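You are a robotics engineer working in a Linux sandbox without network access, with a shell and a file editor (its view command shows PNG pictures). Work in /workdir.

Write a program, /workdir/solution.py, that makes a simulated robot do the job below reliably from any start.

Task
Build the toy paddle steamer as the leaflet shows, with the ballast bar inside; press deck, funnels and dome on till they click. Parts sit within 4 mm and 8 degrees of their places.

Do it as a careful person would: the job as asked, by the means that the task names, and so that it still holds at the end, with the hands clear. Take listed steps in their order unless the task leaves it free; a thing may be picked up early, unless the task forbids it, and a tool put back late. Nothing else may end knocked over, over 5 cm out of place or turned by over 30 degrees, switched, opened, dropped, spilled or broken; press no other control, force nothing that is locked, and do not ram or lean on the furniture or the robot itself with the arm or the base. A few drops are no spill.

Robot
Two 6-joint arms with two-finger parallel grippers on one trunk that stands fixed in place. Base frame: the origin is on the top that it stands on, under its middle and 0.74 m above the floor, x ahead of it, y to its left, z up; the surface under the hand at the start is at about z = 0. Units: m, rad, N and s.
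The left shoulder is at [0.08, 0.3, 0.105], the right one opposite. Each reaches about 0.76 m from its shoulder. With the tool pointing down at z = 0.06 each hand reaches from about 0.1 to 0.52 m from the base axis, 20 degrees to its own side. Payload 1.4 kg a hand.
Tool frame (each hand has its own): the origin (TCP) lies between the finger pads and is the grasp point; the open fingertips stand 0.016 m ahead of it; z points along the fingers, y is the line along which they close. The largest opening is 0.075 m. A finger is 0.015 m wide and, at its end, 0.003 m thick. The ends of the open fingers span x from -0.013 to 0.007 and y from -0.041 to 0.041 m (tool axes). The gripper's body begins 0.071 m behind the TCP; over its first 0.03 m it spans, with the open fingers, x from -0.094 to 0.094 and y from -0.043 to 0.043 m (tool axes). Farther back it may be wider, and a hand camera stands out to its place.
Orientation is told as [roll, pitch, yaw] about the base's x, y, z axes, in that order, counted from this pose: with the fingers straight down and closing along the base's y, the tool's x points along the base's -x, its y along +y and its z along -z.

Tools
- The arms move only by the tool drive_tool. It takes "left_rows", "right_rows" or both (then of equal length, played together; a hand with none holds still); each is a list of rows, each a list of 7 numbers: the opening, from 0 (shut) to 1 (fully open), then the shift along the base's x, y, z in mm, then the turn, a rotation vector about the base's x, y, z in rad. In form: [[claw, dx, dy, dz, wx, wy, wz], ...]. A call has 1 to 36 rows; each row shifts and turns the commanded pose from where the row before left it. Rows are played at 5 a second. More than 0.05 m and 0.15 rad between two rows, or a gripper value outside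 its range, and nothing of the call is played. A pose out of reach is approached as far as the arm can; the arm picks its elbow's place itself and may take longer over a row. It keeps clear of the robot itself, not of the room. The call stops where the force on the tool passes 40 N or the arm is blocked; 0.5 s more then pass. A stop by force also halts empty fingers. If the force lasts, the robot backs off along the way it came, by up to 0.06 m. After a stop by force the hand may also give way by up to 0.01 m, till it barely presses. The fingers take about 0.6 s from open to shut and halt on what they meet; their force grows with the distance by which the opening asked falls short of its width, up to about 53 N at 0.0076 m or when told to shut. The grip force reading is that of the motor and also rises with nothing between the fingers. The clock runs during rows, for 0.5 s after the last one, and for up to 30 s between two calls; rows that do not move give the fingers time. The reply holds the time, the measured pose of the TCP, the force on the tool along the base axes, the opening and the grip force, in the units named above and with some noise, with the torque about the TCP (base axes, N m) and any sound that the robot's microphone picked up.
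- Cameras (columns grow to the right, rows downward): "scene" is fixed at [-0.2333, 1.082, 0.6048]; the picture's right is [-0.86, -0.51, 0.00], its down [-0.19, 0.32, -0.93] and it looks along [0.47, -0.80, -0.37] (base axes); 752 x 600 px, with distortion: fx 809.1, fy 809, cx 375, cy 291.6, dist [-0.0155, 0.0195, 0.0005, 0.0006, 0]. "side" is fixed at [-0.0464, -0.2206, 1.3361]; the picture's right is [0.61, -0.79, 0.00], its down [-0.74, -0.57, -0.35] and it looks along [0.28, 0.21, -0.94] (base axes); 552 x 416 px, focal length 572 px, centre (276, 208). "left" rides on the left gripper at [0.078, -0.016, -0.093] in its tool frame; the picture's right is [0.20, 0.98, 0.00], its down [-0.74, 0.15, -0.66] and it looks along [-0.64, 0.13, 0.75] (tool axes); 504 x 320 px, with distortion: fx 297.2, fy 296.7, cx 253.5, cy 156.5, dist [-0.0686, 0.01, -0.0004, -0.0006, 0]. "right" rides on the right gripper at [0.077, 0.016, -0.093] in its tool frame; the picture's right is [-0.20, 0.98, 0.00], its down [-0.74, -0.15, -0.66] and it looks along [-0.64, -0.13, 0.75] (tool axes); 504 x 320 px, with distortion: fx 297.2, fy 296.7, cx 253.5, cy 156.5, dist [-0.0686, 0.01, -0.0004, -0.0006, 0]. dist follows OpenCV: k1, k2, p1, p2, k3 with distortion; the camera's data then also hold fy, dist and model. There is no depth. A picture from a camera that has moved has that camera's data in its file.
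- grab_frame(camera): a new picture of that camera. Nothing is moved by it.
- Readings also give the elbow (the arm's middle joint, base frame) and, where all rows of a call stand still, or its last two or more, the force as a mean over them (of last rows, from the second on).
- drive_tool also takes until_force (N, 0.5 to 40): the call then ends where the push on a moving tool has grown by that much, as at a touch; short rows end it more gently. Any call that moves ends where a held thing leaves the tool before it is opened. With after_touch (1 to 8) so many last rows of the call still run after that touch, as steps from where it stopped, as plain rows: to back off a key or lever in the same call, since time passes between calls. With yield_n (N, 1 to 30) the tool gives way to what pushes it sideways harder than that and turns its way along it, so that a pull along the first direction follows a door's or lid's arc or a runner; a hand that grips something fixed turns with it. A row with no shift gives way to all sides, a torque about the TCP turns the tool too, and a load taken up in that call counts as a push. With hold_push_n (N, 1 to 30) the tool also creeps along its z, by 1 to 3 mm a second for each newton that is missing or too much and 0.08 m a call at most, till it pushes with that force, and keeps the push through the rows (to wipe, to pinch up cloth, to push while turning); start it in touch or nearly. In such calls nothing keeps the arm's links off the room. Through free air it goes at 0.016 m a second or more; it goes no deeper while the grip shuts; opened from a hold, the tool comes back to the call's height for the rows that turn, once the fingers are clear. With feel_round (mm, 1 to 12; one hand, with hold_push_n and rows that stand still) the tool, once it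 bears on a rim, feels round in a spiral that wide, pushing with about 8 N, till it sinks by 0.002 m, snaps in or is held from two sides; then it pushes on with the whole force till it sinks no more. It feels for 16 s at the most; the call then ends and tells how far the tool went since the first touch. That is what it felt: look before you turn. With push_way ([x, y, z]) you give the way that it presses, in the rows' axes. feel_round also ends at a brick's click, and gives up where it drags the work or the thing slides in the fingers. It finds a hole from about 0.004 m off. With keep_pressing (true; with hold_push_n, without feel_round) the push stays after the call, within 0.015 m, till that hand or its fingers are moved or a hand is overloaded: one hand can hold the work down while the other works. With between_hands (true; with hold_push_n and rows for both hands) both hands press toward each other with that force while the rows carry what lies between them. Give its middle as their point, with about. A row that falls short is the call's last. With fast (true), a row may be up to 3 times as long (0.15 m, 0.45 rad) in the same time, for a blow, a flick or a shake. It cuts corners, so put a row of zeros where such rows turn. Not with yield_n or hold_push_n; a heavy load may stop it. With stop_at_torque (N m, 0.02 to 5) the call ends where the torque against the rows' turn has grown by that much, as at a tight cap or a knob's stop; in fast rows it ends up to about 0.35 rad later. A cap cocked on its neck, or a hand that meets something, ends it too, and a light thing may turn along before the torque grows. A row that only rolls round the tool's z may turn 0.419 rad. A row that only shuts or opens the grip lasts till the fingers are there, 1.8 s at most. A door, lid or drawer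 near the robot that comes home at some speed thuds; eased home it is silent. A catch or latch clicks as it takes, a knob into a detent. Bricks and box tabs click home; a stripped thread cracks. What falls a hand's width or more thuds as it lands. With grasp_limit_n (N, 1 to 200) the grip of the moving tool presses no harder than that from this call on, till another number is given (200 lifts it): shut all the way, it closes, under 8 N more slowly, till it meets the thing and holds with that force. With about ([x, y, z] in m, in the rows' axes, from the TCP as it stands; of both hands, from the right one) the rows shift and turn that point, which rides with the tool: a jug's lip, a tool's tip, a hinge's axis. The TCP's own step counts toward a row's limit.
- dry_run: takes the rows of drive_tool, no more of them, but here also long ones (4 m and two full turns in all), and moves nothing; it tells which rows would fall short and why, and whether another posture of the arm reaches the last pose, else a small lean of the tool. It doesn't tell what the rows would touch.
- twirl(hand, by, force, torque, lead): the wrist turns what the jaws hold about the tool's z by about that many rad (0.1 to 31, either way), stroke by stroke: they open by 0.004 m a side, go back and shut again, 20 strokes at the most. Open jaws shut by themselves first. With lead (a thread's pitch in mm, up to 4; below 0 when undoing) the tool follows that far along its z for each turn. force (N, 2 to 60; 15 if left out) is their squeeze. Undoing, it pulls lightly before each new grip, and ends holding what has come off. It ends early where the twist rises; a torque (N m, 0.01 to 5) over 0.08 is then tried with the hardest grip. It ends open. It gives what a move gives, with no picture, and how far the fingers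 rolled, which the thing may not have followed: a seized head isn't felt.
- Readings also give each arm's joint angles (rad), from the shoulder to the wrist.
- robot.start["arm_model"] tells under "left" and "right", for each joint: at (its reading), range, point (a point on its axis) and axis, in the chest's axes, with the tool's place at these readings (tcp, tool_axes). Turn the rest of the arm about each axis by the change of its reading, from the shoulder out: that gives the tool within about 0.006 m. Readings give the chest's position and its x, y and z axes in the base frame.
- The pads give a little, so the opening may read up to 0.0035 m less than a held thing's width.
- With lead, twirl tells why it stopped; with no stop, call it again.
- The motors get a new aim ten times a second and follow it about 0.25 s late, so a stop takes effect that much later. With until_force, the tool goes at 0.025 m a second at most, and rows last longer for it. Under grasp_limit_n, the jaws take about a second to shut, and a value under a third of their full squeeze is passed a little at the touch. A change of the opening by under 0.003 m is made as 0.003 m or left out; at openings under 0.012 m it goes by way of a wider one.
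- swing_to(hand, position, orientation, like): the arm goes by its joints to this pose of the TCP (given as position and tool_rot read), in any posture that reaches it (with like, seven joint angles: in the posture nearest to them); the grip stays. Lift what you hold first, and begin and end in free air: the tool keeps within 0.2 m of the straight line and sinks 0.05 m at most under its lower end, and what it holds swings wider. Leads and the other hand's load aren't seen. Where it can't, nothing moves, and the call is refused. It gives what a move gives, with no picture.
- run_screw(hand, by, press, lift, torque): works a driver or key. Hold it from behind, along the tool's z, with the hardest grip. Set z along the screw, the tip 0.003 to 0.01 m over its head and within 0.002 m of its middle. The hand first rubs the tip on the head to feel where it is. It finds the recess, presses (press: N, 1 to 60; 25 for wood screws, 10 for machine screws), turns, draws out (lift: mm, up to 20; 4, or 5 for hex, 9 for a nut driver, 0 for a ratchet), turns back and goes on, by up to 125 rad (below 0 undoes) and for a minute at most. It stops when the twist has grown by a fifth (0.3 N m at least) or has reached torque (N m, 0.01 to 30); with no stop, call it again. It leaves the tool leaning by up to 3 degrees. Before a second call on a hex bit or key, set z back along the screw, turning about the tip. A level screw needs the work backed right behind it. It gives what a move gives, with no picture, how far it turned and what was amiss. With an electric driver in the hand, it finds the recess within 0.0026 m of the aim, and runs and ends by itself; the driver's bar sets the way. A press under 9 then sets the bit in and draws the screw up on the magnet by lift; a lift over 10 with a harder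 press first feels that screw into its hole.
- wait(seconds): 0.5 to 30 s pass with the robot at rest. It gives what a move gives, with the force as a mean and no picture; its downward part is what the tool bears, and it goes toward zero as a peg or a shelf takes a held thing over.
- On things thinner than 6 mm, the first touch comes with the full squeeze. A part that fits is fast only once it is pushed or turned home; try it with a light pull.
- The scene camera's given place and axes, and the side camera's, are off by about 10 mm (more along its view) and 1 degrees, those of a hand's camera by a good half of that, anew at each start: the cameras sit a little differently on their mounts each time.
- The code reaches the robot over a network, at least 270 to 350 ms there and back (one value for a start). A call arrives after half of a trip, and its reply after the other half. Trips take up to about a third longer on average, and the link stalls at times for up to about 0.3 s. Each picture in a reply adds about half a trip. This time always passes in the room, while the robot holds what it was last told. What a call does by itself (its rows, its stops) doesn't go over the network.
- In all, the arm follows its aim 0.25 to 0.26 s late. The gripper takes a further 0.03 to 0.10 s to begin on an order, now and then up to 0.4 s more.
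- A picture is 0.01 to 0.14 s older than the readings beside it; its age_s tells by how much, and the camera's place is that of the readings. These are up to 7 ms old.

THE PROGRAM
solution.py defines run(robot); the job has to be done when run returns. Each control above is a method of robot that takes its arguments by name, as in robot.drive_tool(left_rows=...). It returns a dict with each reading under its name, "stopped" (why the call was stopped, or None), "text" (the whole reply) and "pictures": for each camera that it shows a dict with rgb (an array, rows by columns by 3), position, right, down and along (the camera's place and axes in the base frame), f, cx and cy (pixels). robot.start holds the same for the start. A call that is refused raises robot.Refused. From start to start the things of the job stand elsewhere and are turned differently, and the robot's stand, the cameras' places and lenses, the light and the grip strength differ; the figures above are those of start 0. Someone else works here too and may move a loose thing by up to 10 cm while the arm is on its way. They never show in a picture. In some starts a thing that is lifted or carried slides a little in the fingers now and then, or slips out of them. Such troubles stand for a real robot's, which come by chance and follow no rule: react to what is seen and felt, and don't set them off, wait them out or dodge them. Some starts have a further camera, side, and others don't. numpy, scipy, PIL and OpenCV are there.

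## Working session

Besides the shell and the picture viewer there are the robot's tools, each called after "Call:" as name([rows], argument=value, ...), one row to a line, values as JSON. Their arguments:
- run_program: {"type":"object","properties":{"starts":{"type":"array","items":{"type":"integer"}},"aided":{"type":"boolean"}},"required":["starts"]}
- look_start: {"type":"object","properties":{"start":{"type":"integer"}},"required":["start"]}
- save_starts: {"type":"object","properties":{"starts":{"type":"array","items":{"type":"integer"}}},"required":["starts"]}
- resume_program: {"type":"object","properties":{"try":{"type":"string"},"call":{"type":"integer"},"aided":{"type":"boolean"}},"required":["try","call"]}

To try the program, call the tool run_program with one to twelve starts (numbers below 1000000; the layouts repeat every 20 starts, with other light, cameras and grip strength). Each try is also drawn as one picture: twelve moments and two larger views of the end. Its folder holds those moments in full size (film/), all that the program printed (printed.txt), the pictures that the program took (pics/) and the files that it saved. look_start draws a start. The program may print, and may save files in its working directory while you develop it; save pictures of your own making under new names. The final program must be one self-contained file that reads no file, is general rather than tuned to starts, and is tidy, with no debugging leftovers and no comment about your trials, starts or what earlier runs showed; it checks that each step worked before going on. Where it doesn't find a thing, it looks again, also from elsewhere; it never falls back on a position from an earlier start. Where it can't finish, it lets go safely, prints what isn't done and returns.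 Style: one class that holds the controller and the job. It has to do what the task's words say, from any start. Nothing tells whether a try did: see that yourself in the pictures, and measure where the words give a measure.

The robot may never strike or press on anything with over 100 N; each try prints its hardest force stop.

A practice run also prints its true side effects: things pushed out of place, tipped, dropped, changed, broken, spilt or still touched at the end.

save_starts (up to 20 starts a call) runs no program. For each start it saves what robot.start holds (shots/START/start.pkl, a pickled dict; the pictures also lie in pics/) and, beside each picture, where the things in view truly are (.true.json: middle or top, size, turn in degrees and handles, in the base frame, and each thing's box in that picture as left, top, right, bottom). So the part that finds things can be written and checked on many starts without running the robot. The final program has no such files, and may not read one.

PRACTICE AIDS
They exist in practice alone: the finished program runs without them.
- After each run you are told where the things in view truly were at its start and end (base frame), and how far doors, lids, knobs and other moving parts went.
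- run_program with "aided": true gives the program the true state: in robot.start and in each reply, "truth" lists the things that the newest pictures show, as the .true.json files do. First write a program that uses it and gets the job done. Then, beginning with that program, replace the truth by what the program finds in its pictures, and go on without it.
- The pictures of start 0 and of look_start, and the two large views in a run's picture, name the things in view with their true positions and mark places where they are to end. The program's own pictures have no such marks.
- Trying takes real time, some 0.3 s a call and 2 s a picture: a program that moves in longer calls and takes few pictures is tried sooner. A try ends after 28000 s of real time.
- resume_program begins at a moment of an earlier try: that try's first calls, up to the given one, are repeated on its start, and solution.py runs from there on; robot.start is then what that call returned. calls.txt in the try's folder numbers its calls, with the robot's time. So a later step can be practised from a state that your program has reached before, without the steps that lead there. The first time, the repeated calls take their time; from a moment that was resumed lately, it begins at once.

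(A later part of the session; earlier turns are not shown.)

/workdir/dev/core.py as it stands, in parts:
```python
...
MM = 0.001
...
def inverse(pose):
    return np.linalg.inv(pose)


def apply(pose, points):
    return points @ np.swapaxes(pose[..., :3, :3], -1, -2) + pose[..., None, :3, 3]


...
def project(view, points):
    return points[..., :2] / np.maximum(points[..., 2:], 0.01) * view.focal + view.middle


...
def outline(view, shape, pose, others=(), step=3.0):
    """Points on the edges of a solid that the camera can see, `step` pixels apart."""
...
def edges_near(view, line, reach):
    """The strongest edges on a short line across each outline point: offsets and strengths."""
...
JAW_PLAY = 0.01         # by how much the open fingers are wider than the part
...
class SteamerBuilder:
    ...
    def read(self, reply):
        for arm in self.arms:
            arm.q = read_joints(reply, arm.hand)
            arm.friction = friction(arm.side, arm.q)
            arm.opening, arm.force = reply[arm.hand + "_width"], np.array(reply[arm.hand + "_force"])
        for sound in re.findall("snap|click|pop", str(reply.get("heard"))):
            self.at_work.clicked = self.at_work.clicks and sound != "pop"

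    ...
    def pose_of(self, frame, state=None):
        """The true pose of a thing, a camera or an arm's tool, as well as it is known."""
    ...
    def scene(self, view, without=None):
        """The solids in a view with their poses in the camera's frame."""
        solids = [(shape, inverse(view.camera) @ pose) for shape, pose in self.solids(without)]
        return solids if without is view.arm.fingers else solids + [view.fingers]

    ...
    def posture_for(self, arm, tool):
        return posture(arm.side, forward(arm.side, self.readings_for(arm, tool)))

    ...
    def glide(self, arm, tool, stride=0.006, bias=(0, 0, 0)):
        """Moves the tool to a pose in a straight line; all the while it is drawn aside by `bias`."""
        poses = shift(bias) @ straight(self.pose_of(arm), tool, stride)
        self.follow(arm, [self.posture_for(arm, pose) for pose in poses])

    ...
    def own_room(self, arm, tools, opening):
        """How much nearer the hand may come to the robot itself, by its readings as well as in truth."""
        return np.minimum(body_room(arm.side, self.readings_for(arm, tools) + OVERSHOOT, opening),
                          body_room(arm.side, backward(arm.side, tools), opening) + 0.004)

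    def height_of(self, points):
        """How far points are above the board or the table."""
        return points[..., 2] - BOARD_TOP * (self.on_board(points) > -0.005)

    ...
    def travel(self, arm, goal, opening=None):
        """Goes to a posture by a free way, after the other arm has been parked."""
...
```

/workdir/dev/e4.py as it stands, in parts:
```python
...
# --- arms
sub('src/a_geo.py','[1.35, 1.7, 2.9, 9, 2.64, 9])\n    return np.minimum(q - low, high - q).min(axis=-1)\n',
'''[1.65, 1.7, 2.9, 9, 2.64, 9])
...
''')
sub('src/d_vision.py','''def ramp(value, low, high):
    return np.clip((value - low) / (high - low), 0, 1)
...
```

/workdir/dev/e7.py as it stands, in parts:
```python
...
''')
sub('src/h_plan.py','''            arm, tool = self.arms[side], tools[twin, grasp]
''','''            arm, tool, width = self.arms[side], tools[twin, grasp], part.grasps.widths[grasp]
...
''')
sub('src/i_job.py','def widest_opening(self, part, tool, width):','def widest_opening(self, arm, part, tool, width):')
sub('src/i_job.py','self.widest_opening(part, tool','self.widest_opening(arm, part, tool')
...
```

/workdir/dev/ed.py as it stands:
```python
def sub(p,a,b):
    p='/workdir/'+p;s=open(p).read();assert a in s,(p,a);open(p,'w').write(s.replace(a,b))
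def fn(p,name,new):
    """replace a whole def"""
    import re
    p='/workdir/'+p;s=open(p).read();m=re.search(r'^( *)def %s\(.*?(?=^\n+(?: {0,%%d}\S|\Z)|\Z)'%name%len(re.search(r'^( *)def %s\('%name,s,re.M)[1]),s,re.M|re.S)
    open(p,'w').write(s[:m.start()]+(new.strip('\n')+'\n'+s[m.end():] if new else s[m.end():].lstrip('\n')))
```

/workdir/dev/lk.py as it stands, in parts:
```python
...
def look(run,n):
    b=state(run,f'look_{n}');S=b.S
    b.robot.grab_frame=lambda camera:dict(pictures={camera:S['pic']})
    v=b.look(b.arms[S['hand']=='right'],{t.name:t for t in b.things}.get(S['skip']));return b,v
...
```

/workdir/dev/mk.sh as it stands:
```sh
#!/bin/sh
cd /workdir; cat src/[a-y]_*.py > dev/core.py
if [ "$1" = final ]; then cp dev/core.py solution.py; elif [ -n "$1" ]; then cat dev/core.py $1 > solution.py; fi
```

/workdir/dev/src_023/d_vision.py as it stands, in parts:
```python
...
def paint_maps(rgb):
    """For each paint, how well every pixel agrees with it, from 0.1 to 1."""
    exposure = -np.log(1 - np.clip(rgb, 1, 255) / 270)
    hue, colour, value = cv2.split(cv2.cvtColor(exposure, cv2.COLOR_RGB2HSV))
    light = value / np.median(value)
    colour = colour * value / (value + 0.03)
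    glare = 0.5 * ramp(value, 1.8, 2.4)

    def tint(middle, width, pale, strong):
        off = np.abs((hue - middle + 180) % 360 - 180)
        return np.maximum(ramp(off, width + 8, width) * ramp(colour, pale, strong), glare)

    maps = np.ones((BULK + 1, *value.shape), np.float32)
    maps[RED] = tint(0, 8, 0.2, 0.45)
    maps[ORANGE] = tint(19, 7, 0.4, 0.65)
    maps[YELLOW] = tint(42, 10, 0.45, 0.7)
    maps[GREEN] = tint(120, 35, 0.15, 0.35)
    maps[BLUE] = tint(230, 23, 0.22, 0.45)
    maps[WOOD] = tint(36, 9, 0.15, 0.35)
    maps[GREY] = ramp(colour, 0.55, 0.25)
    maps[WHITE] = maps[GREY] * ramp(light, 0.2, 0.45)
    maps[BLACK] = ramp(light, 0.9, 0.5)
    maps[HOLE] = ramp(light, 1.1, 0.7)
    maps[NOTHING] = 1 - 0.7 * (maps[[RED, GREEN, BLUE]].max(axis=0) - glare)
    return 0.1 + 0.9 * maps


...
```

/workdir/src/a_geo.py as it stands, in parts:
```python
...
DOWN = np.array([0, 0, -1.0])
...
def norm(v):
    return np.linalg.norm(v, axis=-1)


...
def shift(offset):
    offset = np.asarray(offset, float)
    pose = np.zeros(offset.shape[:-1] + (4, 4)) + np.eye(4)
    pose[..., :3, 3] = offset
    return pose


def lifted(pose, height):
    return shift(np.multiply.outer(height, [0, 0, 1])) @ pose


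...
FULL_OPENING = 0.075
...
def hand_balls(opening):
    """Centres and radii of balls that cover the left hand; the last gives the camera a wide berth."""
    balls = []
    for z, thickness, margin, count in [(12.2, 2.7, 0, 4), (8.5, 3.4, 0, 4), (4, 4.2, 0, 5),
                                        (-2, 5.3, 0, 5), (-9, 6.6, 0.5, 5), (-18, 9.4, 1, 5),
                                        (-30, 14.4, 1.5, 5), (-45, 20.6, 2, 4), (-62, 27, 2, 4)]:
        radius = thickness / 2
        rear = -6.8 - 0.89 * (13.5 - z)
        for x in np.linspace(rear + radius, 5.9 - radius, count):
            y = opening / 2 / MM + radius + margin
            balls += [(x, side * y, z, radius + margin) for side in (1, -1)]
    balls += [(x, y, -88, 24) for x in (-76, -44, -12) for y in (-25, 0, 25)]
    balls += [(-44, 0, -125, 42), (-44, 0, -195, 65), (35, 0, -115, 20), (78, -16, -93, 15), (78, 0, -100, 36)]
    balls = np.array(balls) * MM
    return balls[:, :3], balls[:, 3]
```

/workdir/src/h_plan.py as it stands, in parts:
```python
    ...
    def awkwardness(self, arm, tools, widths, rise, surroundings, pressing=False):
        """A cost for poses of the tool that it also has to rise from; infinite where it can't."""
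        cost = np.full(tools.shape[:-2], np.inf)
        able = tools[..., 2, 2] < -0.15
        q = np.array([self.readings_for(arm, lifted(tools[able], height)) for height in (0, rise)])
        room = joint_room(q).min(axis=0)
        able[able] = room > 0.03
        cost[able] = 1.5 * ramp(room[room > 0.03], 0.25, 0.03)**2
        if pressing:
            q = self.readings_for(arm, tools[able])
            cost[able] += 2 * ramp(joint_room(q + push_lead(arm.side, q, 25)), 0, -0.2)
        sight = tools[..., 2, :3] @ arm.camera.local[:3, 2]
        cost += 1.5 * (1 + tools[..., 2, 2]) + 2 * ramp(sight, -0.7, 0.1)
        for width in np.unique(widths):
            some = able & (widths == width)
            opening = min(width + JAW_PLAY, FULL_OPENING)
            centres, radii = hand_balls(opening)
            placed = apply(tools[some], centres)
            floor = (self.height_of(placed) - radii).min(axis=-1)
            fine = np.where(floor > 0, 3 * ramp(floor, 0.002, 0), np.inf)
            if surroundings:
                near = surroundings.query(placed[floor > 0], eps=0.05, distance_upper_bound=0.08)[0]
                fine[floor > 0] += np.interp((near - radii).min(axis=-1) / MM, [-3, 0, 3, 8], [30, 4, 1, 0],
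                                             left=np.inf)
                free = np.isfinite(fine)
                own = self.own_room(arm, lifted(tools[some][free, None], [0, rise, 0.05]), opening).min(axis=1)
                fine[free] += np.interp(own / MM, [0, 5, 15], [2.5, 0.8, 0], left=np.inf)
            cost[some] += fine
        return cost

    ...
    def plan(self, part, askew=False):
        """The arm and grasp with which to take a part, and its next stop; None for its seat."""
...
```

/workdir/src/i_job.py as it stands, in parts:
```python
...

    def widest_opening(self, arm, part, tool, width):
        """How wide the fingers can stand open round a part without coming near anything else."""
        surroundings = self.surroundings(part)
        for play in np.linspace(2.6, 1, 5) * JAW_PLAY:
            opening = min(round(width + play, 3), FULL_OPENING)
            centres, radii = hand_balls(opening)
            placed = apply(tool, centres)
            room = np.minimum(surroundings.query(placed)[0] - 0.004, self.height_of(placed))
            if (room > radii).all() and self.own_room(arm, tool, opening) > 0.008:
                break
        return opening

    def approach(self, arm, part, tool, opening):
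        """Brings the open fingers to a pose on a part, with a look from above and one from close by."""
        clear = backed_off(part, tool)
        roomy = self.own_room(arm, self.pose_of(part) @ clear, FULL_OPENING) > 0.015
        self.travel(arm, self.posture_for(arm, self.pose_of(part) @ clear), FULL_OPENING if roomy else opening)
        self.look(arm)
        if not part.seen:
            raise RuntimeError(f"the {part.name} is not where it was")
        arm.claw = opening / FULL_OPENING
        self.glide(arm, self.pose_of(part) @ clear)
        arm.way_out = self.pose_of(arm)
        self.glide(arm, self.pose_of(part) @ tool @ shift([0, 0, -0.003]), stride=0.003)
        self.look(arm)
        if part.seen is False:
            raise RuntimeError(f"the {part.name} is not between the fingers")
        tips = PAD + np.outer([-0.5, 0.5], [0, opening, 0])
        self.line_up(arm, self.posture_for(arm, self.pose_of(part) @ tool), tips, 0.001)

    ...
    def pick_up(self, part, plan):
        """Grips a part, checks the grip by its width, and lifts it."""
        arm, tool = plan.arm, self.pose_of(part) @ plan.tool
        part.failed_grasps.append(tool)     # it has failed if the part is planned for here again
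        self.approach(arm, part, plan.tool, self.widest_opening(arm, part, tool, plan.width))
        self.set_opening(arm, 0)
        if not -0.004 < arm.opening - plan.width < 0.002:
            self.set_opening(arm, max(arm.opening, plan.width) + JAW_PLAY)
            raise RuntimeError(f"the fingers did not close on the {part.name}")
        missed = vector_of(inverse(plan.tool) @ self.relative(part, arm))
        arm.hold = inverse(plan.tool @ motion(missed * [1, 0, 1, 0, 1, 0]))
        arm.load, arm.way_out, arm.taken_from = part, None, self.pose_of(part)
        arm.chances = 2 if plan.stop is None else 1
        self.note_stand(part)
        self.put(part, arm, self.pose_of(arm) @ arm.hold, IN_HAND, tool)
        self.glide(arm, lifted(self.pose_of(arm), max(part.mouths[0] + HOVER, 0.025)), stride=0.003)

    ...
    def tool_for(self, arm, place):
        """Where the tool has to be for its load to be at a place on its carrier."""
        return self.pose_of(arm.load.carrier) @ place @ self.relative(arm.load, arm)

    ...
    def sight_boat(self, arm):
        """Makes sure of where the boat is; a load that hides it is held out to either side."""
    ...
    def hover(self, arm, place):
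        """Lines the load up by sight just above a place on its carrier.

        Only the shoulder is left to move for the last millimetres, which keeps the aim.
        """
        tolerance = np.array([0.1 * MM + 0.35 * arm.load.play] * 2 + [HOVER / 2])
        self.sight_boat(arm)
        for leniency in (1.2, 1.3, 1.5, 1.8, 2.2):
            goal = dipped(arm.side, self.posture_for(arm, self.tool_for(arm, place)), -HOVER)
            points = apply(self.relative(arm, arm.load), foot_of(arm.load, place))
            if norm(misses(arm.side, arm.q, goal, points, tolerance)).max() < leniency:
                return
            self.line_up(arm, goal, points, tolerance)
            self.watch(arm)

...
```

```bash
cd /workdir/dev; cat rec.py; cat lk.py
```

```text
"""dev only: logging + snapshots"""
import pickle,time,traceback,numpy as np,functools,os
np.set_printoptions(precision=1,suppress=True,linewidth=200)
class Rob:
    def __init__(s,r,log): s.r=r;s.start=r.start;s.Refused=r.Refused;s.n=0;s.log=log;s.truth={};s.calls=[];s.t=0;s.upd(r.start)
    def upd(s,r):
        f=[t for t in r.get('truth') or [] if t['name']=='toy funnel']
        for t in r.get('truth') or []: s.truth[t['name']]=[t]
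        if f:s.truth['toy funnel']=f
    def __getattr__(s,name):
        def call(**kw):
            s.n+=1;r=getattr(s.r,name)(**kw);s.upd(r);s.t=r.get('t',s.t);s.last=r
            s.calls.append((s.n,name,kw,{k:v for k,v in r.items() if k not in('pictures','text')}))
            if name=='dry_run':
                if 'every row' not in r['text']:s.log('   dry',s.n,__import__('re').sub(r'(\d+, ){3,}','.. ',r['text'])[:130])
            elif name!='grab_frame':
                s.st=r
                ex=[l for l in r['text'].split('\n') if not l.startswith(('left','right','chest','t:','truth'))]
                if ex or r.get('stopped'):s.log('   !!',s.n,r.get('stopped'),ex)
            return r
        return call
def snap(b):
    nm=lambda f:None if f is None else getattr(f,'name',None) or f.hand
    return dict(state=b.state.copy(),cov=b.covariance.astype(np.float64),things={t.name:dict(parent=nm(t.parent),**{k:v for k,v in vars(t).items() if k in('local','seen','clicked','presses','tries','failed_grasps')},nostand=not t.in_stand) for t in b.things},
      arms=[{k:(nm(v) if k=='load' else np.copy(v) if isinstance(v,np.ndarray) else v) for k,v in vars(a).items() if k not in('camera','fingers','parent')} for a in b.arms],
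      fixtures=[([(p.paint,p.corners*1000) for p in s.pieces],T) for s,T in b.fixtures],leaflet=getattr(b,'leaflet',None))
def restore(b,S,G):
    by={t.name:t for t in b.things};by.update({a.hand:a for a in b.arms});by[None]=None
    b.state=S['state'].copy();b.covariance=S['cov'].astype(float)
    for t in b.things:
        d=dict(S['things'][t.name]);d['parent']=by[d['parent']]
        if d.pop('nostand'):t.in_stand=False;t.shape=t.bare
        vars(t).update(d)
    for a,d in zip(b.arms,S['arms']):vars(a).update({k:np.copy(v) if isinstance(v,np.ndarray) else v for k,v in d.items()});a.load=by[d['load']];a.friction=G['friction'](a.side,a.q)
    if len(b.fixtures)!=len(S['fixtures']):b.fixtures=[(G['solid'](*p),T) for p,T in S['fixtures']]
    b.leaflet=S['leaflet']
    if hasattr(b,'undone') and b.undone():b.at_work=b.undone()[0]
    if b.board.local is not None and not getattr(b,"_f",0):b.fence_off();b._f=1
TN={'hull':'toy hull','deck':'toy deck','cabin':'toy cabin','roof':'cabin roof','wheelhouse':'toy wheelhouse','rear funnel':'toy funnel','front funnel':'toy funnel','dome':'wheelhouse dome','barrel':'toy barrel','lifebuoy':'toy lifebuoy','mast':'toy mast'}
def instrument(G,robot):
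    f=open('log.txt','w');t0=time.time()
    def log(*a): print(*a,file=f,flush=True)
    import ctypes;libc=ctypes.CDLL('libc.so.6');libc.mallopt(-3,1<<20)
    held=[]
    def gate(take):
        import fcntl,select
        if not take:
            for x in held:x.close()
            held.clear();libc.malloc_trim(0)
        while take and not held:
            for k in range(7):
                x=open('/tmp/gate%d'%k,'a')
                try:fcntl.flock(x,fcntl.LOCK_EX|fcntl.LOCK_NB);held.append(x);break
                except OSError:x.close()
            else:select.select([],[],[],3)
    R=Rob(robot,log);B=G['SteamerBuilder'];depth=[0];os.makedirs('snap',exist_ok=True)
    pickle.dump({k:({h:v[h] for h in('left','right') if h in v} if k=='pictures' else v) for k,v in robot.start.items()},open('snap/start.pkl','wb'))
    inv,vec,norm=G['inverse'],G['vector_of'],G['norm']
    def nm(x):
        if isinstance(x,(int,float)):return '%.4g'%x
        return getattr(x,'name',None) or getattr(x,'hand',None) or ''
    def tru(b,t):
        c=b.centre_of(t);L=R.truth.get(TN.get(t.name,t.name))
        if not L:return ''
        x=min(L,key=lambda x:norm(c-x['centre']));return 'truth %s y%d t%d est-true %s'%(np.array(x['centre'])*1000,x['yaw'],x['tilt'],(c-x['centre'])*1000)
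    def where(b,t):
        if t.local is None:return 'unknown'
        T=b.pose_of(t);return '%s y%.0f t%.0f %s'%(b.centre_of(t)*1000,np.degrees(np.arctan2(T[1,0],T[0,0])),np.degrees(np.arccos(np.clip(T[2,2],-1,1))),tru(b,t))
    def miss(b,arm,tool): return G['steps_between'](np.array([tool,b.pose_of(arm)]))[0]*1000
    def force(arm): return 'F%s w%.1f'%(np.array(R.st[arm.hand+'_force']),R.st[arm.hand+'_width']*1000)
    def after_look(b,r,arm,*a,**k):
        o=' '.join('%s%s:%.2f/%.0f/%d'%('' if t.seen else '!',t.name.split()[-1][:6],t.fit.share,t.fit.surprise,t.fit.length) for t in b.things if t.seen is not None)
        if arm.load:
            T=b.relative(arm,arm.load);c=arm.load.shape.centre
            o+=' | inhand %s %s'%((G['point_of'](T,c)-G['point_of'](b._hold,c))*1000,vec(T@inv(b._hold))[3:]*1000)
            if arm.load.carrier.local is not None:o+=' off %s %.0f'%(b.off_seat(arm.load)[0]*1000,b.off_seat(arm.load)[1]*1000)
        return o
    def after_plan(b,r,part,*a,**k):
        T=b.pose_of(part)@r.tool
        return '%s cost %.2f w%.0f tilt %.0f stop %s'%(r.arm.hand,r.cost,r.width*1000,np.degrees(np.arccos(-T[2,2])),None if r.stop is None else (r.stop[:3,3]*1000,round(r.stop[2,2],1)))
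    AFTER=dict(look=after_look,plan=after_plan,
      examine=lambda b,r,part,*a,**k:'%s %s'%(r,where(b,part)),
      recognise=lambda b,r,*a,**k:' '.join('%.2f:%.0f%s@%d,%d'%(x.share,x.evidence,'' if x.deviations is G['LYING_FLAT'] else 't',*x.pose[:2,3]*1000) for x in r[:4]),
      line_up=lambda b,r,arm,q,*a,**k:'miss %s'%miss(b,arm,b.tool_at(arm,q)),
      sink=lambda b,r,arm,level=0:'%s left %.1f %s'%(r,(b.pose_of(arm)[2,3]-level)*1000,force(arm)),
      foot_error=lambda b,r,part,place:'%s turn %s %s'%(r*1000,vec(b.relative(part.carrier,part)@inv(place))[3:]*1000,tru(b,part)),
      shuffle=lambda b,r,arm,way,*a:'way %s off %s %s'%(way,b.off_seat(arm.load)[0]*1000,force(arm)),
      find_boat=lambda b,r,*a:'%s %s'%(r,where(b,b.hull)),
      glide=lambda b,r,arm,*T,**k:'miss %s %s'%(miss(b,arm,T[-1]),force(arm)),
      set_opening=lambda b,r,arm,*a,**k:force(arm)+' g%.0f'%R.st[arm.hand+'_grasp_force'],
      travel=lambda b,r,arm,q,*a,**k:'dq %s'%((arm.q-q)*1000).round(),
      inspect=lambda b,r,part,*a,**k:'%s off %s %.0f %s'%(r,b.off_seat(part)[0]*1000,b.off_seat(part)[1]*1000,where(b,part)) if part.local is not None else 'gone',
      drive=lambda b,r,arm,*a,**k:'%s %s'%(b.pose_of(arm)[:3,3]*1000,force(arm)))
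    stack=[]
    def wrap(name):
        fn=getattr(B,name)
        @functools.wraps(fn)
        def w(b,*a,**k):
            head=' '.join([name]+[nm(x) for x in a if nm(x)]);c0=time.process_time()
            quiet=name=='drive' and stack[-1:] not in(['press'],['shuffle']) or name=='travel' or name=='glide' and stack[-1:]==['line_up']
            if name not in AFTER:log(' '*len(stack)+'>',head,'#%d t=%.0f'%(R.n,R.t))
            if name in('mount','plan','pick_up','carry','press','let_go','recover'):pickle.dump(snap(b),open('snap/%s_%d.pkl'%(name,R.n),'wb'))
            if name=='look':S=snap(b);b._hold=getattr(a[0],'hold',None);S['skip']=nm(k.get('skip',a[1] if len(a)>1 else None))
            stack.append(name);n0=R.n
            if name in('survey','plan','mount'):gate(name=='survey')
            try:r=fn(b,*a,**k)
            except Exception as e:
                if not getattr(e,'told',0):log(' '*len(stack)+'EXC',head,repr(e));e.told=1
                raise
            finally:stack.pop()
            if name=='look':
                S['hand']=a[0].hand;S['pic']=R.last['pictures'][a[0].hand];S['truth']=R.last.get('truth');pickle.dump(S,open('snap/look_%d.pkl'%R.n,'wb'))
            if name in AFTER and not quiet:log(' '*len(stack)+head,'#%d%s'%(R.n,'x%d'%(R.n-n0) if R.n-n0>1 else ''),AFTER[name](b,r,*a,**k),*['[%.0fs]'%(time.process_time()-c0)]*(time.process_time()-c0>2))
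            return r
        setattr(B,name,w)
    for n in list(AFTER)+['mount','locate','pick_up','carry','press','let_go','survey','get_bearings','recover','fall_in_step','press_home','set_down','enter','edge_in','check_boat','put_aside','clear_off','find_parts']:
        if hasattr(B,n):wrap(n)
    b=B(R)
    def go(fn):
        try:fn(b)
        except Exception: log(''.join(l+'\n' for l in traceback.format_exc().split('\n') if 'solution.py' in l or 'Error' in l));print(traceback.format_exc()[-150:])
        finally:
            pickle.dump(R.calls,open('calls.pkl','wb'));print('calls',R.n,'real',round(time.time()-t0),'cpu',round(time.process_time()),'sim',R.t,'MB',__import__('resource').getrusage(0).ru_maxrss//1024)
    return b,go
def resumed(G,robot,run,name):
    now=robot.start;D=f'/workdir/runs/{run}/snap/'
    class P:
        start=pickle.load(open(D+'start.pkl','rb'))
        def __getattr__(s,n):return getattr(robot,n)
    b,go=instrument(G,P());restore(b,pickle.load(open(D+name+'.pkl','rb')),G);b.robot.upd(now);b.robot.st=now if 'left_width' in now else P.start
    b.robot.n=int(name.split('_')[-1]);b.by={t.name.split()[0]:t for t in b.things}
    for p in b.parts:
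        if any(a.load is p for a in b.arms):p.grasps=G['grasps_of'](p,False)
    return b,go
def which(robot):
    import glob
    o=[]
    for f in sorted(glob.glob('/workdir/runs/*/calls.pkl'),reverse=True)[:50]:
        C={c[0]:c[3] for c in pickle.load(open(f,'rb'))}
        for s in glob.glob(f.replace('calls.pkl','snap/*_*.pkl')):
            n=int(s[:-4].split('_')[-1]);c=C.get(n)
            if 'look_' in s or not c or 't' not in c:continue
            o.append((abs(c['t']-robot.start['t'])+sum(300*np.abs(np.subtract(c[k],robot.start[k])).sum() for k in('left_position','right_position') if k in c and k in robot.start),f.split('/')[3],os.path.basename(s)[:-4]))
    return min(o)[1:]
"""replay a recorded look: lk.py run n [n...]"""
import os,sys,pickle,time,glob,rec,core
from viz import *
from core import *
_B={}
_p=core.prepare
def _prep(pic,grey):
    v=_p(pic,grey);K=np.array([[v.focal[0],0,v.middle[0]],[0,v.focal[1],v.middle[1]],[0,0,1]])
    if not os.environ.get('NORGB'):v.rgb=np.float32(cv2.undistort(np.float32(pic['rgb']/grey),K,np.array(pic.get('dist',[0]*5),float)))
    return v
core.prepare=_prep
def builder(run):
    if run not in _B:
        S=pickle.load(open(f'/workdir/runs/{run}/snap/start.pkl','rb')) if glob.glob(f'/workdir/runs/{run}/snap/start.pkl') else pickle.load(open('/workdir/shots/0/start.pkl','rb'))
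        _B.clear();_B[run]=SteamerBuilder(Record(start=S))
    return _B[run]
def state(run,name):
    b=builder(run);S=pickle.load(open(f'/workdir/runs/{run}/snap/{name}.pkl','rb'));rec.restore(b,S,vars(core));b.S=S;b.by={t.name.split()[0]:t for t in b.things};return b
def raw(run,n):
    b=state(run,f'look_{n}');S=b.S;arm=b.arms[S['hand']=='right']
    arm.q=backward(arm.side,read_camera(S['pic'])@inverse(arm.camera.local));return b,b.new_view(arm,S['pic'])
def look(run,n):
    b=state(run,f'look_{n}');S=b.S
    b.robot.grab_frame=lambda camera:dict(pictures={camera:S['pic']})
    v=b.look(b.arms[S['hand']=='right'],{t.name:t for t in b.things}.get(S['skip']));return b,v
def told(b): return ' '.join('%s%s:%.2f/%.0f/%d'%('' if t.seen else '!',t.name.split()[-1][:6],t.fit.share,t.fit.surprise,t.fit.length) for t in b.things if t.seen is not None)
if __name__=='__main__':
    ims=[];run=None
    for a in sys.argv[1:]:
        if 'start' in a:run=a;continue
        b,v=look(run,int(a.rstrip('r')));print(a,told(b));ims.append(draw(b,v,2,[] if a[-1]=='r' else None))
    mont(ims,'../v/a.png',2 if len(ims)<=4 else 3,float(os.environ.get('S',.5)),rot=True)
```

```bash
cd /workdir/dev; grep -l body_room *.py; for f in q6 q7 q8 q2; do echo "== $f"; cat $f.py | cut -c1-220 | head -30; done
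```

```text
core.py
q2.py
q7.py
== q6
from q4 import *
np.set_printoptions(precision=2)
Q={1:[],-1:[]}
for s,path,r in D:
    m=re.search(r'short: row ([\d, ]+)',r['text']);rows=[int(x) for x in m[1].split(',')] if m else []
    k=min(rows+[31])
    for i in range(max(k-5,1),min(k+3,31)):Q[s].append(np.r_[path[i],i not in rows])
c,r=hand_balls(0.06);r=r.copy();c=c.copy()
for rc in (0.015,0.025,0.036):
 for rf,rs,ru in ((40,42,30),(60,42,30),(60,60,30),(50,50,40),(70,60,30),(45,55,30)):
  out=[]
  for side in (1,-1):
    A=np.array(Q[side]);A=A[A[:,0]<1.5];q,ok=A[:,:6],A[:,6]>0;T=forward(side,q);r[-2]=rc;c[-2]=[.078,-.016*side,-.093]
    U=upper(1,q) if side==1 else upper(1,PARKED)
    P=apply(inverse(U)@T,c);F=apply(T,c)-[.06,.3,0]
    d=np.minimum(np.minimum(norm(P-np.clip(P[...,2],0,.264)[...,None]*[0,0,1])-ru*MM,norm(P)-rs*MM),norm(F-np.clip(F[...,2],0,.06)[...,None]*[0,0,1])-rf*MM)
    d=(d-r).min(axis=1)*1000
    e,th=min((((d<t)&ok).sum()/ok.sum()+((d>=t)&~ok).sum()/(~ok).sum(),t) for t in range(-40,60))
    out.append('err %.2f th %d ok5%% %.0f bad95%% %.0f'%(e,th,np.percentile(d[ok],5),np.percentile(d[~ok],95)))
  print(rc,rf,rs,ru,out)
== q7
from lk import *
import re
np.set_printoptions(precision=2,suppress=True,linewidth=170)
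out=[]
for f in sorted(glob.glob('../runs/023*/calls.pkl')):
    run=f.split('/')[2];log=open(f'../runs/{run}/log.txt').read()
    bad={int(m[1]):[int(x) for x in re.findall(r'\d+',m[2])] for m in re.finditer(r'dry (\d+) \w+ hand would fall short: row ([\d, ]+)',log)}
    cmd=None
    for n,name,kw,r in pickle.load(open(f,'rb')):
        if os.path.exists(f'../runs/{run}/snap/plan_{n-1}.pkl'):
            S=pickle.load(open(f'../runs/{run}/snap/plan_{n-1}.pkl','rb'));cmd={a['hand']:a['command'] for a in S['arms']}
        h='left' if 'left_rows' in kw else 'right'
        if name=='drive_tool' and cmd:cmd[h]=PARKED+[0,0,0,0,0,0.]; cmd[h]=None
        if name=='dry_run' and cmd[h] is not None:
            T=forward(SIDES[h],cmd[h]);Ts=[]
            for row in kw[h+'_rows']:
                p=T[:3,3]+np.array(row[1:4])*MM;T=motion([0,0,0,*row[4:]])@T;T[:3,3]=p;Ts.append(T)
            q=backward(SIDES[h],np.array(Ts));out.append((run,n,SIDES[h],q,bad.get(n,[])))
pickle.dump(out,open('dry23.pkl','wb'))
last=None
for run,n,s,q,rows in out:
    d=body_room(s,q,0.075)*1000;d6=body_room(s,q,0.05)*1000
    if run[-2:]=='66' or (run==last and n%7 and rows):continue
    last=run
    k=rows[0]-1 if rows else d.argmin()
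    print(run[-2:],n,rows[:1],d[max(k-1,0):k+1].round(),d6[k].round(),q[k],forward(s,q[k])[:3,3].round(3))
== q8
from lk import *
np.set_printoptions(precision=0,suppress=True,linewidth=170)
for run,n,s in (('023_start73',519,0),('023_start63',429,1),('023_start63',426,1)):
    b,v=look(run,n);a=b.arms[s];T=b.pose_of(a);c,r=hand_balls(round(a.opening,3));print(run,n,T[:3,3]*1000,(T[:3,:3].T*100).ravel())
    for t in b.known():
        P=apply(inverse(T)@b.pose_of(t),t.shape.points);d=norm(P[:,None]-c)-r;i,j=np.unravel_index(d.argmin(),d.shape)
        if d.min()<.03:print('  ',t.name,round(d.min()*1000,1),P[i]*1000,c[j]*1000)
    for sh,pose in b.fixtures:
        P=apply(inverse(T)@b.pose_of(b.board)@pose,sh.points);d=cKDTree(P).query(c)[0]-r
        if d.min()<.04:print('   fixture',round(d.min()*1000,1),c[d.argmin()]*1000)
== q2
from lk import *
np.set_printoptions(precision=2,suppress=True,linewidth=170)
core.cramped=lambda q:0*q[...,0]
b=state('023_start66','plan_398');p=b.by['cabin'];p.grasps=grasps_of(p)
pose=b.pose_of(p);sur=b.surroundings(p,own_body=False)
for park in (-0.6,-2.0):
 core.PARKED[0]=park
 for skew in (0,.2,.3,.4):
    tools=np.vstack([pose@p.grasps.tools@shift(PAD)@turn(X,s)@shift(-PAD) for s in (skew,-skew)]);W=np.tile(p.grasps.widths,2)+0.012*skew
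    for a in b.arms[(park<-1):]:
        c=b.awkwardness(a,tools,W,0.02,sur);ok=c<6;T=tools[ok]
        if not ok.any():continue
        t=time.time();r1=body_room(a.side,b.readings_for(a,T),0.06);r2=body_room(a.side,backward(a.side,T),0.06);r=np.minimum(r1,r2)
        print(park,skew,a.hand,ok.sum(),(r>0).sum(),(r2>0).sum(),'%.3f'%(time.time()-t))
        for g in np.argsort(-r)[:2]:print('    ',r1[g].round(3),r2[g].round(3),c[ok][g].round(1),T[g,:3,3]*1000,T[g,:3,2],b.readings_for(a,T[g]))
```

```bash
cd /workdir/dev; export OMP_NUM_THREADS=1; S=.6 python lk.py 023_start65 572 572r 586r 636r
```

```text
572 hull:0.88/4/124 deck:0.80/5/48 barrel:0.78/6/50 !mast:0.39/1/80
572r hull:0.88/4/124 deck:0.80/5/48 barrel:0.78/6/50 !mast:0.39/1/80
586r hull:0.84/2/149 deck:0.86/2/47 barrel:0.81/4/50 !mast:0.36/1/77
636r hull:0.86/5/151 deck:0.80/4/49 barrel:0.87/5/53 !mast:0.41/0/79
```

View /workdir/v/a.png

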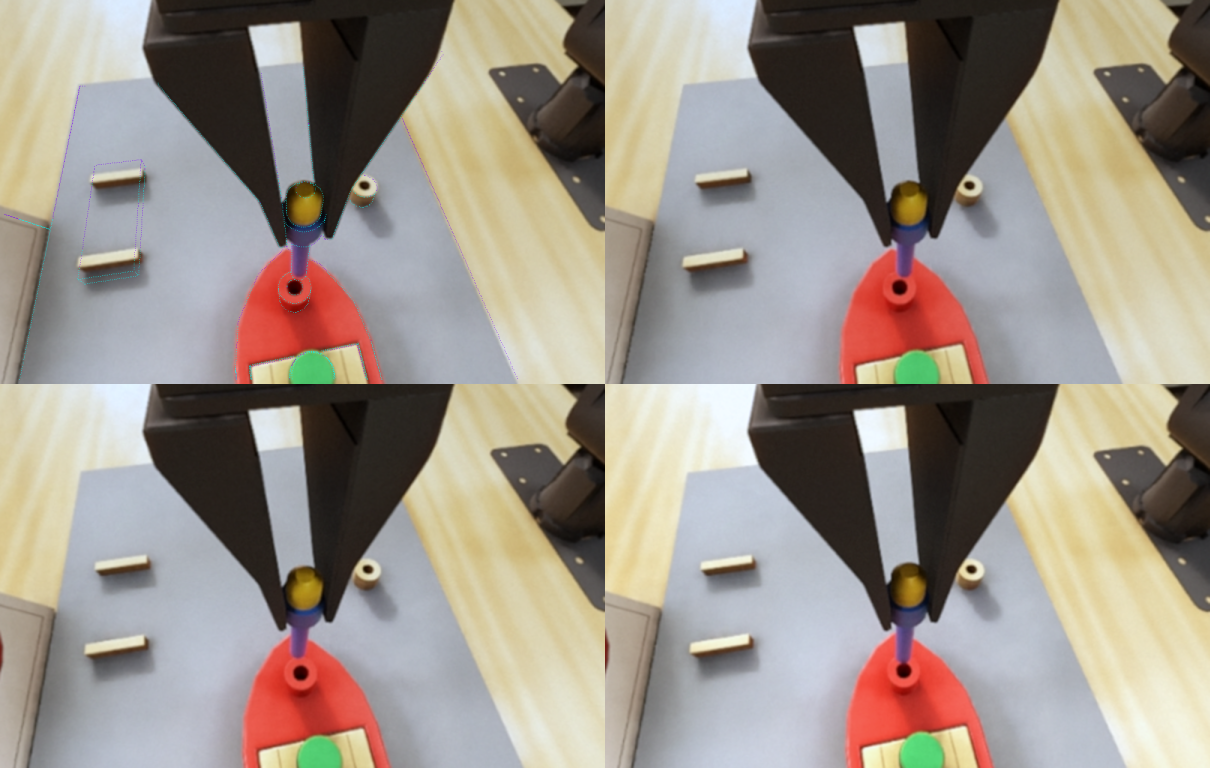

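```bash
cd /workdir/dev; export OMP_NUM_THREADS=1; cat > r1.py <<'E'
from lk import *
np.set_printoptions(precision=2,suppress=True,linewidth=170)
for n in (572,586):
    b,v=look('023_start65',n);m=b.by['mast']
    P=project(v,apply(inverse(v.camera)@b.pose_of(m),np.array([[0,0,z] for z in np.arange(2,62,6)])*MM)).round().astype(int)
    ex=-np.log(1-np.clip(v.rgb,1,255)/270);h,c,val=cv2.split(cv2.cvtColor(np.float32(ex),cv2.COLOR_RGB2HSV))
    for p in P:print(p,h[p[1],p[0]-8:p[0]+9:2].round(),c[p[1],p[0]-6:p[0]+7:3].round(2),np.float32(v.paints[BLUE][p[1],p[0]-6:p[0]+7:3]))
    line=outline(v,m.shape,inverse(v.camera)@b.pose_of(m),b.scene(v,m));pl,st=edges_near(v,line,4)
    for z in range(0,80,10):
        s=(line.points[:,2]>=z*MM)&(line.points[:,2]<(z+10)*MM);print(z,s.sum(),line.weights[s].sum().round(),st[s,0].mean().round(2),np.abs(pl[s,0]).mean().round(1))
E
python r1.py
```

```text
[254  93] [  1. 353. 326. 301. 289. 282. 298. 344.   0.] [0.76 0.56 0.53 0.51 0.66] [0.1 0.1 0.1 0.1 0.1]
[254  96] [  0. 347. 316. 290. 281. 277. 286. 335. 358.] [0.7  0.5  0.51 0.52 0.62] [0.1 0.1 0.1 0.1 0.1]
[254 100] [359. 339. 302. 283. 277. 272. 282. 334. 358.] [0.63 0.51 0.53 0.52 0.6 ] [0.1 0.1 0.1 0.1 0.1]
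[254 104] [352. 325. 289. 277. 271. 268. 281. 338. 359.] [0.52 0.49 0.53 0.51 0.61] [0.1 0.1 0.1 0.1 0.1]
[253 108] [278. 308. 292. 278. 270. 266. 266. 308. 352.] [0.33 0.49 0.54 0.54 0.5 ] [0.1 0.1 0.1 0.1 0.1]
[253 112] [269. 288. 281. 273. 266. 262. 262. 280. 329.] [0.33 0.47 0.5  0.53 0.45] [0.1 0.1 0.1 0.1 0.1]
[253 117] [261. 262. 259. 257. 260. 265. 268. 276. 264.] [0.4  0.41 0.41 0.44 0.4 ] [0.1  0.39 0.18 0.1  0.1 ]
[252 122] [256. 256. 254. 251. 253. 258. 266. 277. 288.] [0.41 0.38 0.38 0.41 0.4 ] [0.48 0.64 0.65 0.1  0.1 ]
[252 127] [239. 237. 234. 232. 232. 237. 244. 253. 271.] [0.48 0.55 0.57 0.49 0.44] [1.   1.   1.   1.   0.85]
[251 133] [253.  30.  34.  33.  33.  32.  30.  29.  12.] [0.39 0.62 0.67 0.57 0.4 ] [0.1 0.1 0.1 0.1 0.1]
0 11 10.0 0.08 1.0
10 5 5.0 0.1 0.7
20 5 5.0 0.09 0.5
30 3 3.0 0.08 0.2
40 0 0.0 nan nan
50 11 8.0 0.15 0.8
60 32 23.0 0.31 1.6
70 36 26.0 0.62 1.3
[254  93] [  2.   1. 353. 337. 324. 319. 330. 350.   0.] [0.84 0.72 0.61 0.58 0.72] [0.1 0.1 0.1 0.1 0.1]
[254  96] [  2. 357. 338. 315. 300. 292. 295. 327. 354.] [0.79 0.63 0.51 0.5  0.59] [0.1 0.1 0.1 0.1 0.1]
[254 100] [  1. 354. 328. 305. 292. 285. 287. 316. 352.] [0.75 0.58 0.52 0.51 0.54] [0.1 0.1 0.1 0.1 0.1]
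[254 104] [360. 347. 316. 292. 283. 278. 282. 319. 353.] [0.69 0.5  0.52 0.51 0.54] [0.1 0.1 0.1 0.1 0.1]
[253 108] [309. 330. 315. 291. 280. 275. 271. 286. 340.] [0.38 0.51 0.53 0.52 0.49] [0.1 0.1 0.1 0.1 0.1]
[253 112] [271. 316. 303. 285. 277. 271. 267. 275. 295.] [0.33 0.49 0.53 0.53 0.5 ] [0.1 0.1 0.1 0.1 0.1]
[253 117] [280. 285. 279. 277. 271. 275. 271. 272. 262.] [0.37 0.42 0.44 0.45 0.44] [0.1 0.1 0.1 0.1 0.1]
[252 122] [273. 273. 270. 265. 265. 267. 273. 278. 282.] [0.41 0.39 0.41 0.42 0.42] [0.1 0.1 0.1 0.1 0.1]
[252 127] [237. 233. 230. 230. 232. 232. 241. 250. 259.] [0.58 0.64 0.63 0.56 0.44] [1.   1.   1.   1.   0.88]
[251 133] [ 8. 34. 35. 34. 34. 36. 35. 31. 26.] [0.47 0.7  0.74 0.67 0.49] [0.1 0.1 0.1 0.1 0.1]
0 11 10.0 0.04 2.2
10 5 5.0 0.09 0.7
20 5 5.0 0.08 0.8
30 3 3.0 0.09 0.6
40 0 0.0 nan nan
50 11 8.0 0.07 1.0
60 32 23.0 0.31 1.3
70 36 26.0 0.58 1.1/workdir/dev/r1.py:10: RuntimeWarning: Mean of empty slice.
  s=(line.points[:,2]>=z*MM)&(line.points[:,2]<(z+10)*MM);print(z,s.sum(),line.weights[s].sum().round(),st[s,0].mean().round(2),np.abs(pl[s,0]).mean().round(1))
numpy/_core/_methods.py:144: RuntimeWarning: invalid value encountered in scalar divide
  ret = ret.dtype.type(ret / rcount)
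```

```bash
cd /workdir/dev; export OMP_NUM_THREADS=1; python - <<'E'
from ed import *
sub('src/d_vision.py',"    maps[BLUE] = tint(230, 23, 0.22, 0.45)\n","    maps[BLUE] = tint(260, 53, 0.22, 0.45)      # it turns purple where it mirrors the hull\n")
E
sh mk.sh; cat > r2.py <<'E'
import os;os.environ['NORGB']='1'
from lk import *
import re
for run in sorted(glob.glob('../runs/023*')):
    run=run.split('/')[-1];o=[]
    L=[m for m in re.finditer(r'look \w+ #(\d+) .*?mast:([\d.]+)/\d+/\d+.*inhand',open(f'../runs/{run}/log.txt').read())]
    for m in L[-4:]:
        b,v=look(run,int(m[1]));t=b.by['mast']
        if v.arm.load is t:o.append('%s->%.2f/%.0f'%(m[2],t.fit.share,t.fit.surprise))
    print(run,*o)
E
python r2.py; S=.6 python lk.py 023_start65 572 586 636
```

```text
023_start61 0.58->0.76/3 0.58->0.76/3 0.64->0.78/3 0.65->0.74/2
023_start63 0.74->0.81/0 0.75->0.83/0 0.75->0.82/0 0.71->0.80/0
023_start65 0.68->0.68/1 0.70->0.70/0 0.63->0.63/0 0.63->0.63/1
023_start66
023_start71 0.54->0.72/0 0.48->0.65/0 0.51->0.69/0 0.48->0.70/0
023_start72 0.58->0.60/1 0.58->0.59/1 0.58->0.60/1 0.58->0.58/1
023_start73 0.68->0.77/3 0.67->0.77/3 0.67->0.78/3 0.66->0.78/3
023_start74 0.49->0.66/0 0.49->0.67/0 0.49->0.63/0 0.49->0.60/0
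023_start75 0.46->0.72/1 0.45->0.71/0 0.48->0.66/0 0.46->0.62/0
023_start77 0.50->0.67/0 0.52->0.73/0 0.55->0.67/0 0.55->0.63/0
023_start78 0.69->0.75/1 0.72->0.79/1 0.67->0.77/1 0.67->0.74/0
023_start79 0.74->0.78/1 0.72->0.77/1 0.69->0.78/0 0.68->0.76/0
572 hull:0.89/4/130 deck:0.82/5/48 barrel:0.78/6/50 mast:0.59/1/82
586 hull:0.85/2/152 deck:0.87/2/46 barrel:0.80/4/50 mast:0.53/2/77
636 hull:0.87/5/152 deck:0.78/3/50 barrel:0.87/4/53 mast:0.67/0/79
```

```bash
cd /workdir/dev; export OMP_NUM_THREADS=1; python - <<'E'
from ed import *
sub('src/a_geo.py',"    balls += [(x, y, -88, 24) for x in (-76, -44, -12) for y in (-25, 0, 25)]\n",
"    balls += [(-78, side * (opening / 2 / MM + 14), -62, 14) for side in (1, -1)]\n    balls += [(x, y, -88, 24) for x in (-76, -44, -12) for y in (-25, 0, 25)]\n")
sub('src/h_plan.py',"""                near = surroundings.query(placed[floor > 0], eps=0.05, distance_upper_bound=0.08)[0]
                fine[floor > 0] += np.interp((near - radii).min(axis=-1) / MM, [-3, 0, 3, 8], [30, 4, 1, 0],
                                             left=np.inf)
""","""                room = np.sign(floor)
                for drawn_back in (0, 0.03):
                    free = room > -0.003
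                    balls = placed[free] - drawn_back * tools[some][free, None, :3, 2]
                    near = surroundings.query(balls, eps=0.05, distance_upper_bound=0.08)[0]
                    room[free] = np.minimum(room[free], (near - radii).min(axis=-1))
                fine += np.interp(room / MM, [-3, 0, 3, 8], [30, 4, 1, 0], left=np.inf)
""")
fn('src/i_job.py','widest_opening','''
    def widest_opening(self, arm, part, tools, least, most, margin):
        """How wide the fingers can stand open at these poses and keep that far off all but the part."""
        surroundings = self.surroundings(part)
        for opening in np.minimum(np.linspace(most, least, 5).round(3), FULL_OPENING):
            centres, radii = hand_balls(opening)
            placed = apply(tools, centres)
            room = np.minimum(surroundings.query(placed)[0] - margin, self.height_of(placed))
            if (room > radii).all() and self.own_room(arm, tools, opening).min() > 2 * margin:
                break
        return opening
''')
sub('src/i_job.py',"""        roomy = self.own_room(arm, self.pose_of(part) @ clear, FULL_OPENING) > 0.015
        self.travel(arm, self.posture_for(arm, self.pose_of(part) @ clear), FULL_OPENING if roomy else opening)
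""","""        above = lifted(self.pose_of(part) @ clear, [0, 0.02, 0.04])
        wide = self.widest_opening(arm, part, above, opening, FULL_OPENING, 0.008)
        self.travel(arm, self.posture_for(arm, above[0]), wide)
""")
sub('src/i_job.py',"""        self.approach(arm, part, plan.tool, self.widest_opening(arm, part, tool, plan.width))
""","""        way_in = tool @ shift(np.outer([0, 0.015, 0.03], DOWN))
        opening = self.widest_opening(arm, part, way_in, plan.width + JAW_PLAY, plan.width + 2.6 * JAW_PLAY, 0.004)
        self.approach(arm, part, plan.tool, opening)
""")
sub('src/i_job.py',"""        self.sight_boat(arm)
        for leniency in (1.2""","""        self.sight_boat(arm)
        aside = (self.tool_for(arm, place) - self.pose_of(arm))[:3, 3] * [1, 1, 0]
        if norm(aside) > 0.004:
            self.glide(arm, shift(aside) @ self.pose_of(arm))
        for leniency in (1.2""")
E
sh mk.sh; sed -n 385,408p ../runs/023_start72/log.txt | cut -c1-220; echo; sed -n 384,404p ../runs/023_start79/log.txt | cut -c1-220; grep -c EXC ../runs/023*/log.txt | tr '\n' ' '
```

```text
  look left #433 hull:0.81/2/124 wheel:0.56/0/18 deck:0.83/2/54 lifebu:0.83/0/43 cabin:0.42/0/16 roof:0.75/2/121 funnel:0.91/1/123
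  look left #436 hull:0.71/2/310 wheel:0.74/0/52 deck:0.66/1/72 lifebu:0.81/0/33 cabin:0.95/1/71 roof:0.94/2/135 funnel:0.94/2/114
 inspect rear funnel left #436x4 None off [-0.2  0.1  0.6] 4 [290.7  71.9 107.8] y-89 t0 truth [292.  72. 108.] y87 t0 est-true [-1.3 -0.1 -0.2]
> mount front funnel #436 t=964
 > locate front funnel #436 t=964
   look right front funnel #439 wheelh:0.69/5/126 mast:0.85/19/62
   look right front funnel #441 hull:0.93/1/47 wheelh:0.94/4/74
   recognise front funnel #441 0.84:73@296,-228
  examine front funnel #441x5 True [ 278.5 -241.9   20. ] y-54 t90 truth [ 280. -241.   20.] y126 t90 est-true [-1.5 -0.9 -0. ]
 plan front funnel #442 right cost 4.64 w22 tilt 30 stop None [2s]
 > pick_up front funnel #442 t=976
  look right #444 hull:0.82/1/81 barrel:0.81/0/9 roof:0.77/0/24 funnel:0.85/2/133 wheelh:0.92/4/189 mast:0.79/6/110
  glide right #445 miss [ 1.2  0.2  0.8 -5.6 -7.6 -0.7] F[2.4 1.5 1.5] w48.1
  glide right #446 miss [-0.1  0.2 -0.6 -1.5  1.8 -2.1] F[-0.1 -2.   3.3] w48.1
  look right #447 hull:0.79/1/113 barrel:0.67/0/29 roof:0.92/0/22 funnel:0.79/0/151 wheelh:0.87/2/247 mast:0.84/1/92
  line_up right 0.001 #450x3 miss [-0.6  0.1 -1.  -3.7  9.7  0.3]
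  set_opening right 0 #451 F[-0.9 -0.9 -0.1] w20.7 g48
  glide right #452 miss [  1.4  -0.7   2.3   0.1 -13.2   1.3] F[-0.7  0.6 -3.4] w20.7
 > carry right deck #452 t=1000
  EXC carry right deck RuntimeError('the front funnel cannot be put down the way it is held')
> recover #452 t=1000
 > clear_off #452 t=1000
  set_opening right 0 #454 F[-1.5  1.5 -3.7] w20.7 g48
 > check_boat #455 t=1008

  sink right 0.1316 #433x3 False left 1.9 F[-3.2 -5.7  4.7] w20.2
  look right #434 !deck:0.41/0/13 barrel:0.75/0/39 roof:0.74/2/181 funnel:0.86/1/124 funnel:0.68/5/111 | inhand [ 0.2  0.3 -1.1] [ -2.8 207.5  38.3] off [-1.2  5.  10.5] 208
  foot_error front funnel #434 [-0.6  0.6  0.7] turn [-205.6  -33.4  -29.2] truth [296. -16. 118.] y-160 t12 est-true [4.  0.4 0.1]
  line_up right 0.002 #435 miss [  0.4   0.2   1.4  -0.8 -10.7  -5.3]
  look right #436 deck:0.42/3/12 !barrel:0.33/0/17 roof:0.63/1/102 funnel:0.78/2/106 funnel:0.77/1/123 | inhand [ 0.1  0.1 -0.2] [-0.6 -8.1  3.3] off [ 0.4  0.  20.2] 206
  EXC enter right 0.0125 RuntimeError('the front funnel has shifted in the fingers')
> recover #436 t=964
 > clear_off #436 t=964
  set_opening right 0 #438 F[ 1.1  3.4 -1.5] w20.2 g55
 > check_boat #439 t=974
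  look left #441 hull:0.70/4/466 wheel:0.75/1/75 deck:0.74/0/52 lifebu:0.85/0/39 cabin:0.75/0/92 roof:0.89/1/113 funnel:0.94/0/92
  look left #443 hull:0.78/3/372 wheel:0.77/0/17 deck:0.86/0/53 lifebu:0.82/0/9 barrel:0.66/1/49 cabin:0.87/1/88 roof:0.88/1/119 funnel:0.94/0/79
  look left #445 hull:0.76/1/261 wheel:0.86/2/53 deck:0.63/0/49 lifebu:0.79/0/36 cabin:0.62/2/59 roof:0.78/1/89 funnel:0.91/1/82
  look left #447 hull:0.80/1/472 wheel:0.68/2/99 deck:0.47/0/53 lifebu:0.72/0/29 cabin:0.84/1/102 roof:0.78/1/104 funnel:0.79/1/59
> mount front funnel #447 t=992
 > carry right deck #447 t=992
  EXC carry right deck RuntimeError('the front funnel cannot be put down the way it is held')
> recover #447 t=992
 > clear_off #447 t=992
  set_opening right 0 #449 F[4.  0.7 1.9] w20.2 g55
 > check_boat #450 t=1000
../runs/023_start61/log.txt:1 ../runs/023_start63/log.txt:1 ../runs/023_start65/log.txt:5 ../runs/023_start66/log.txt:15 ../runs/023_start71/log.txt:1 ../runs/023_start72/log.txt:1 ../runs/023_start73/log.txt:2 ../runs/023_start74/log.txt:1 ../runs/023_start75/log.txt:0 ../runs/023_start77/log.txt:1 ../runs/023_start78/log.txt:1 ../runs/023_start79/log.txt:2 
```

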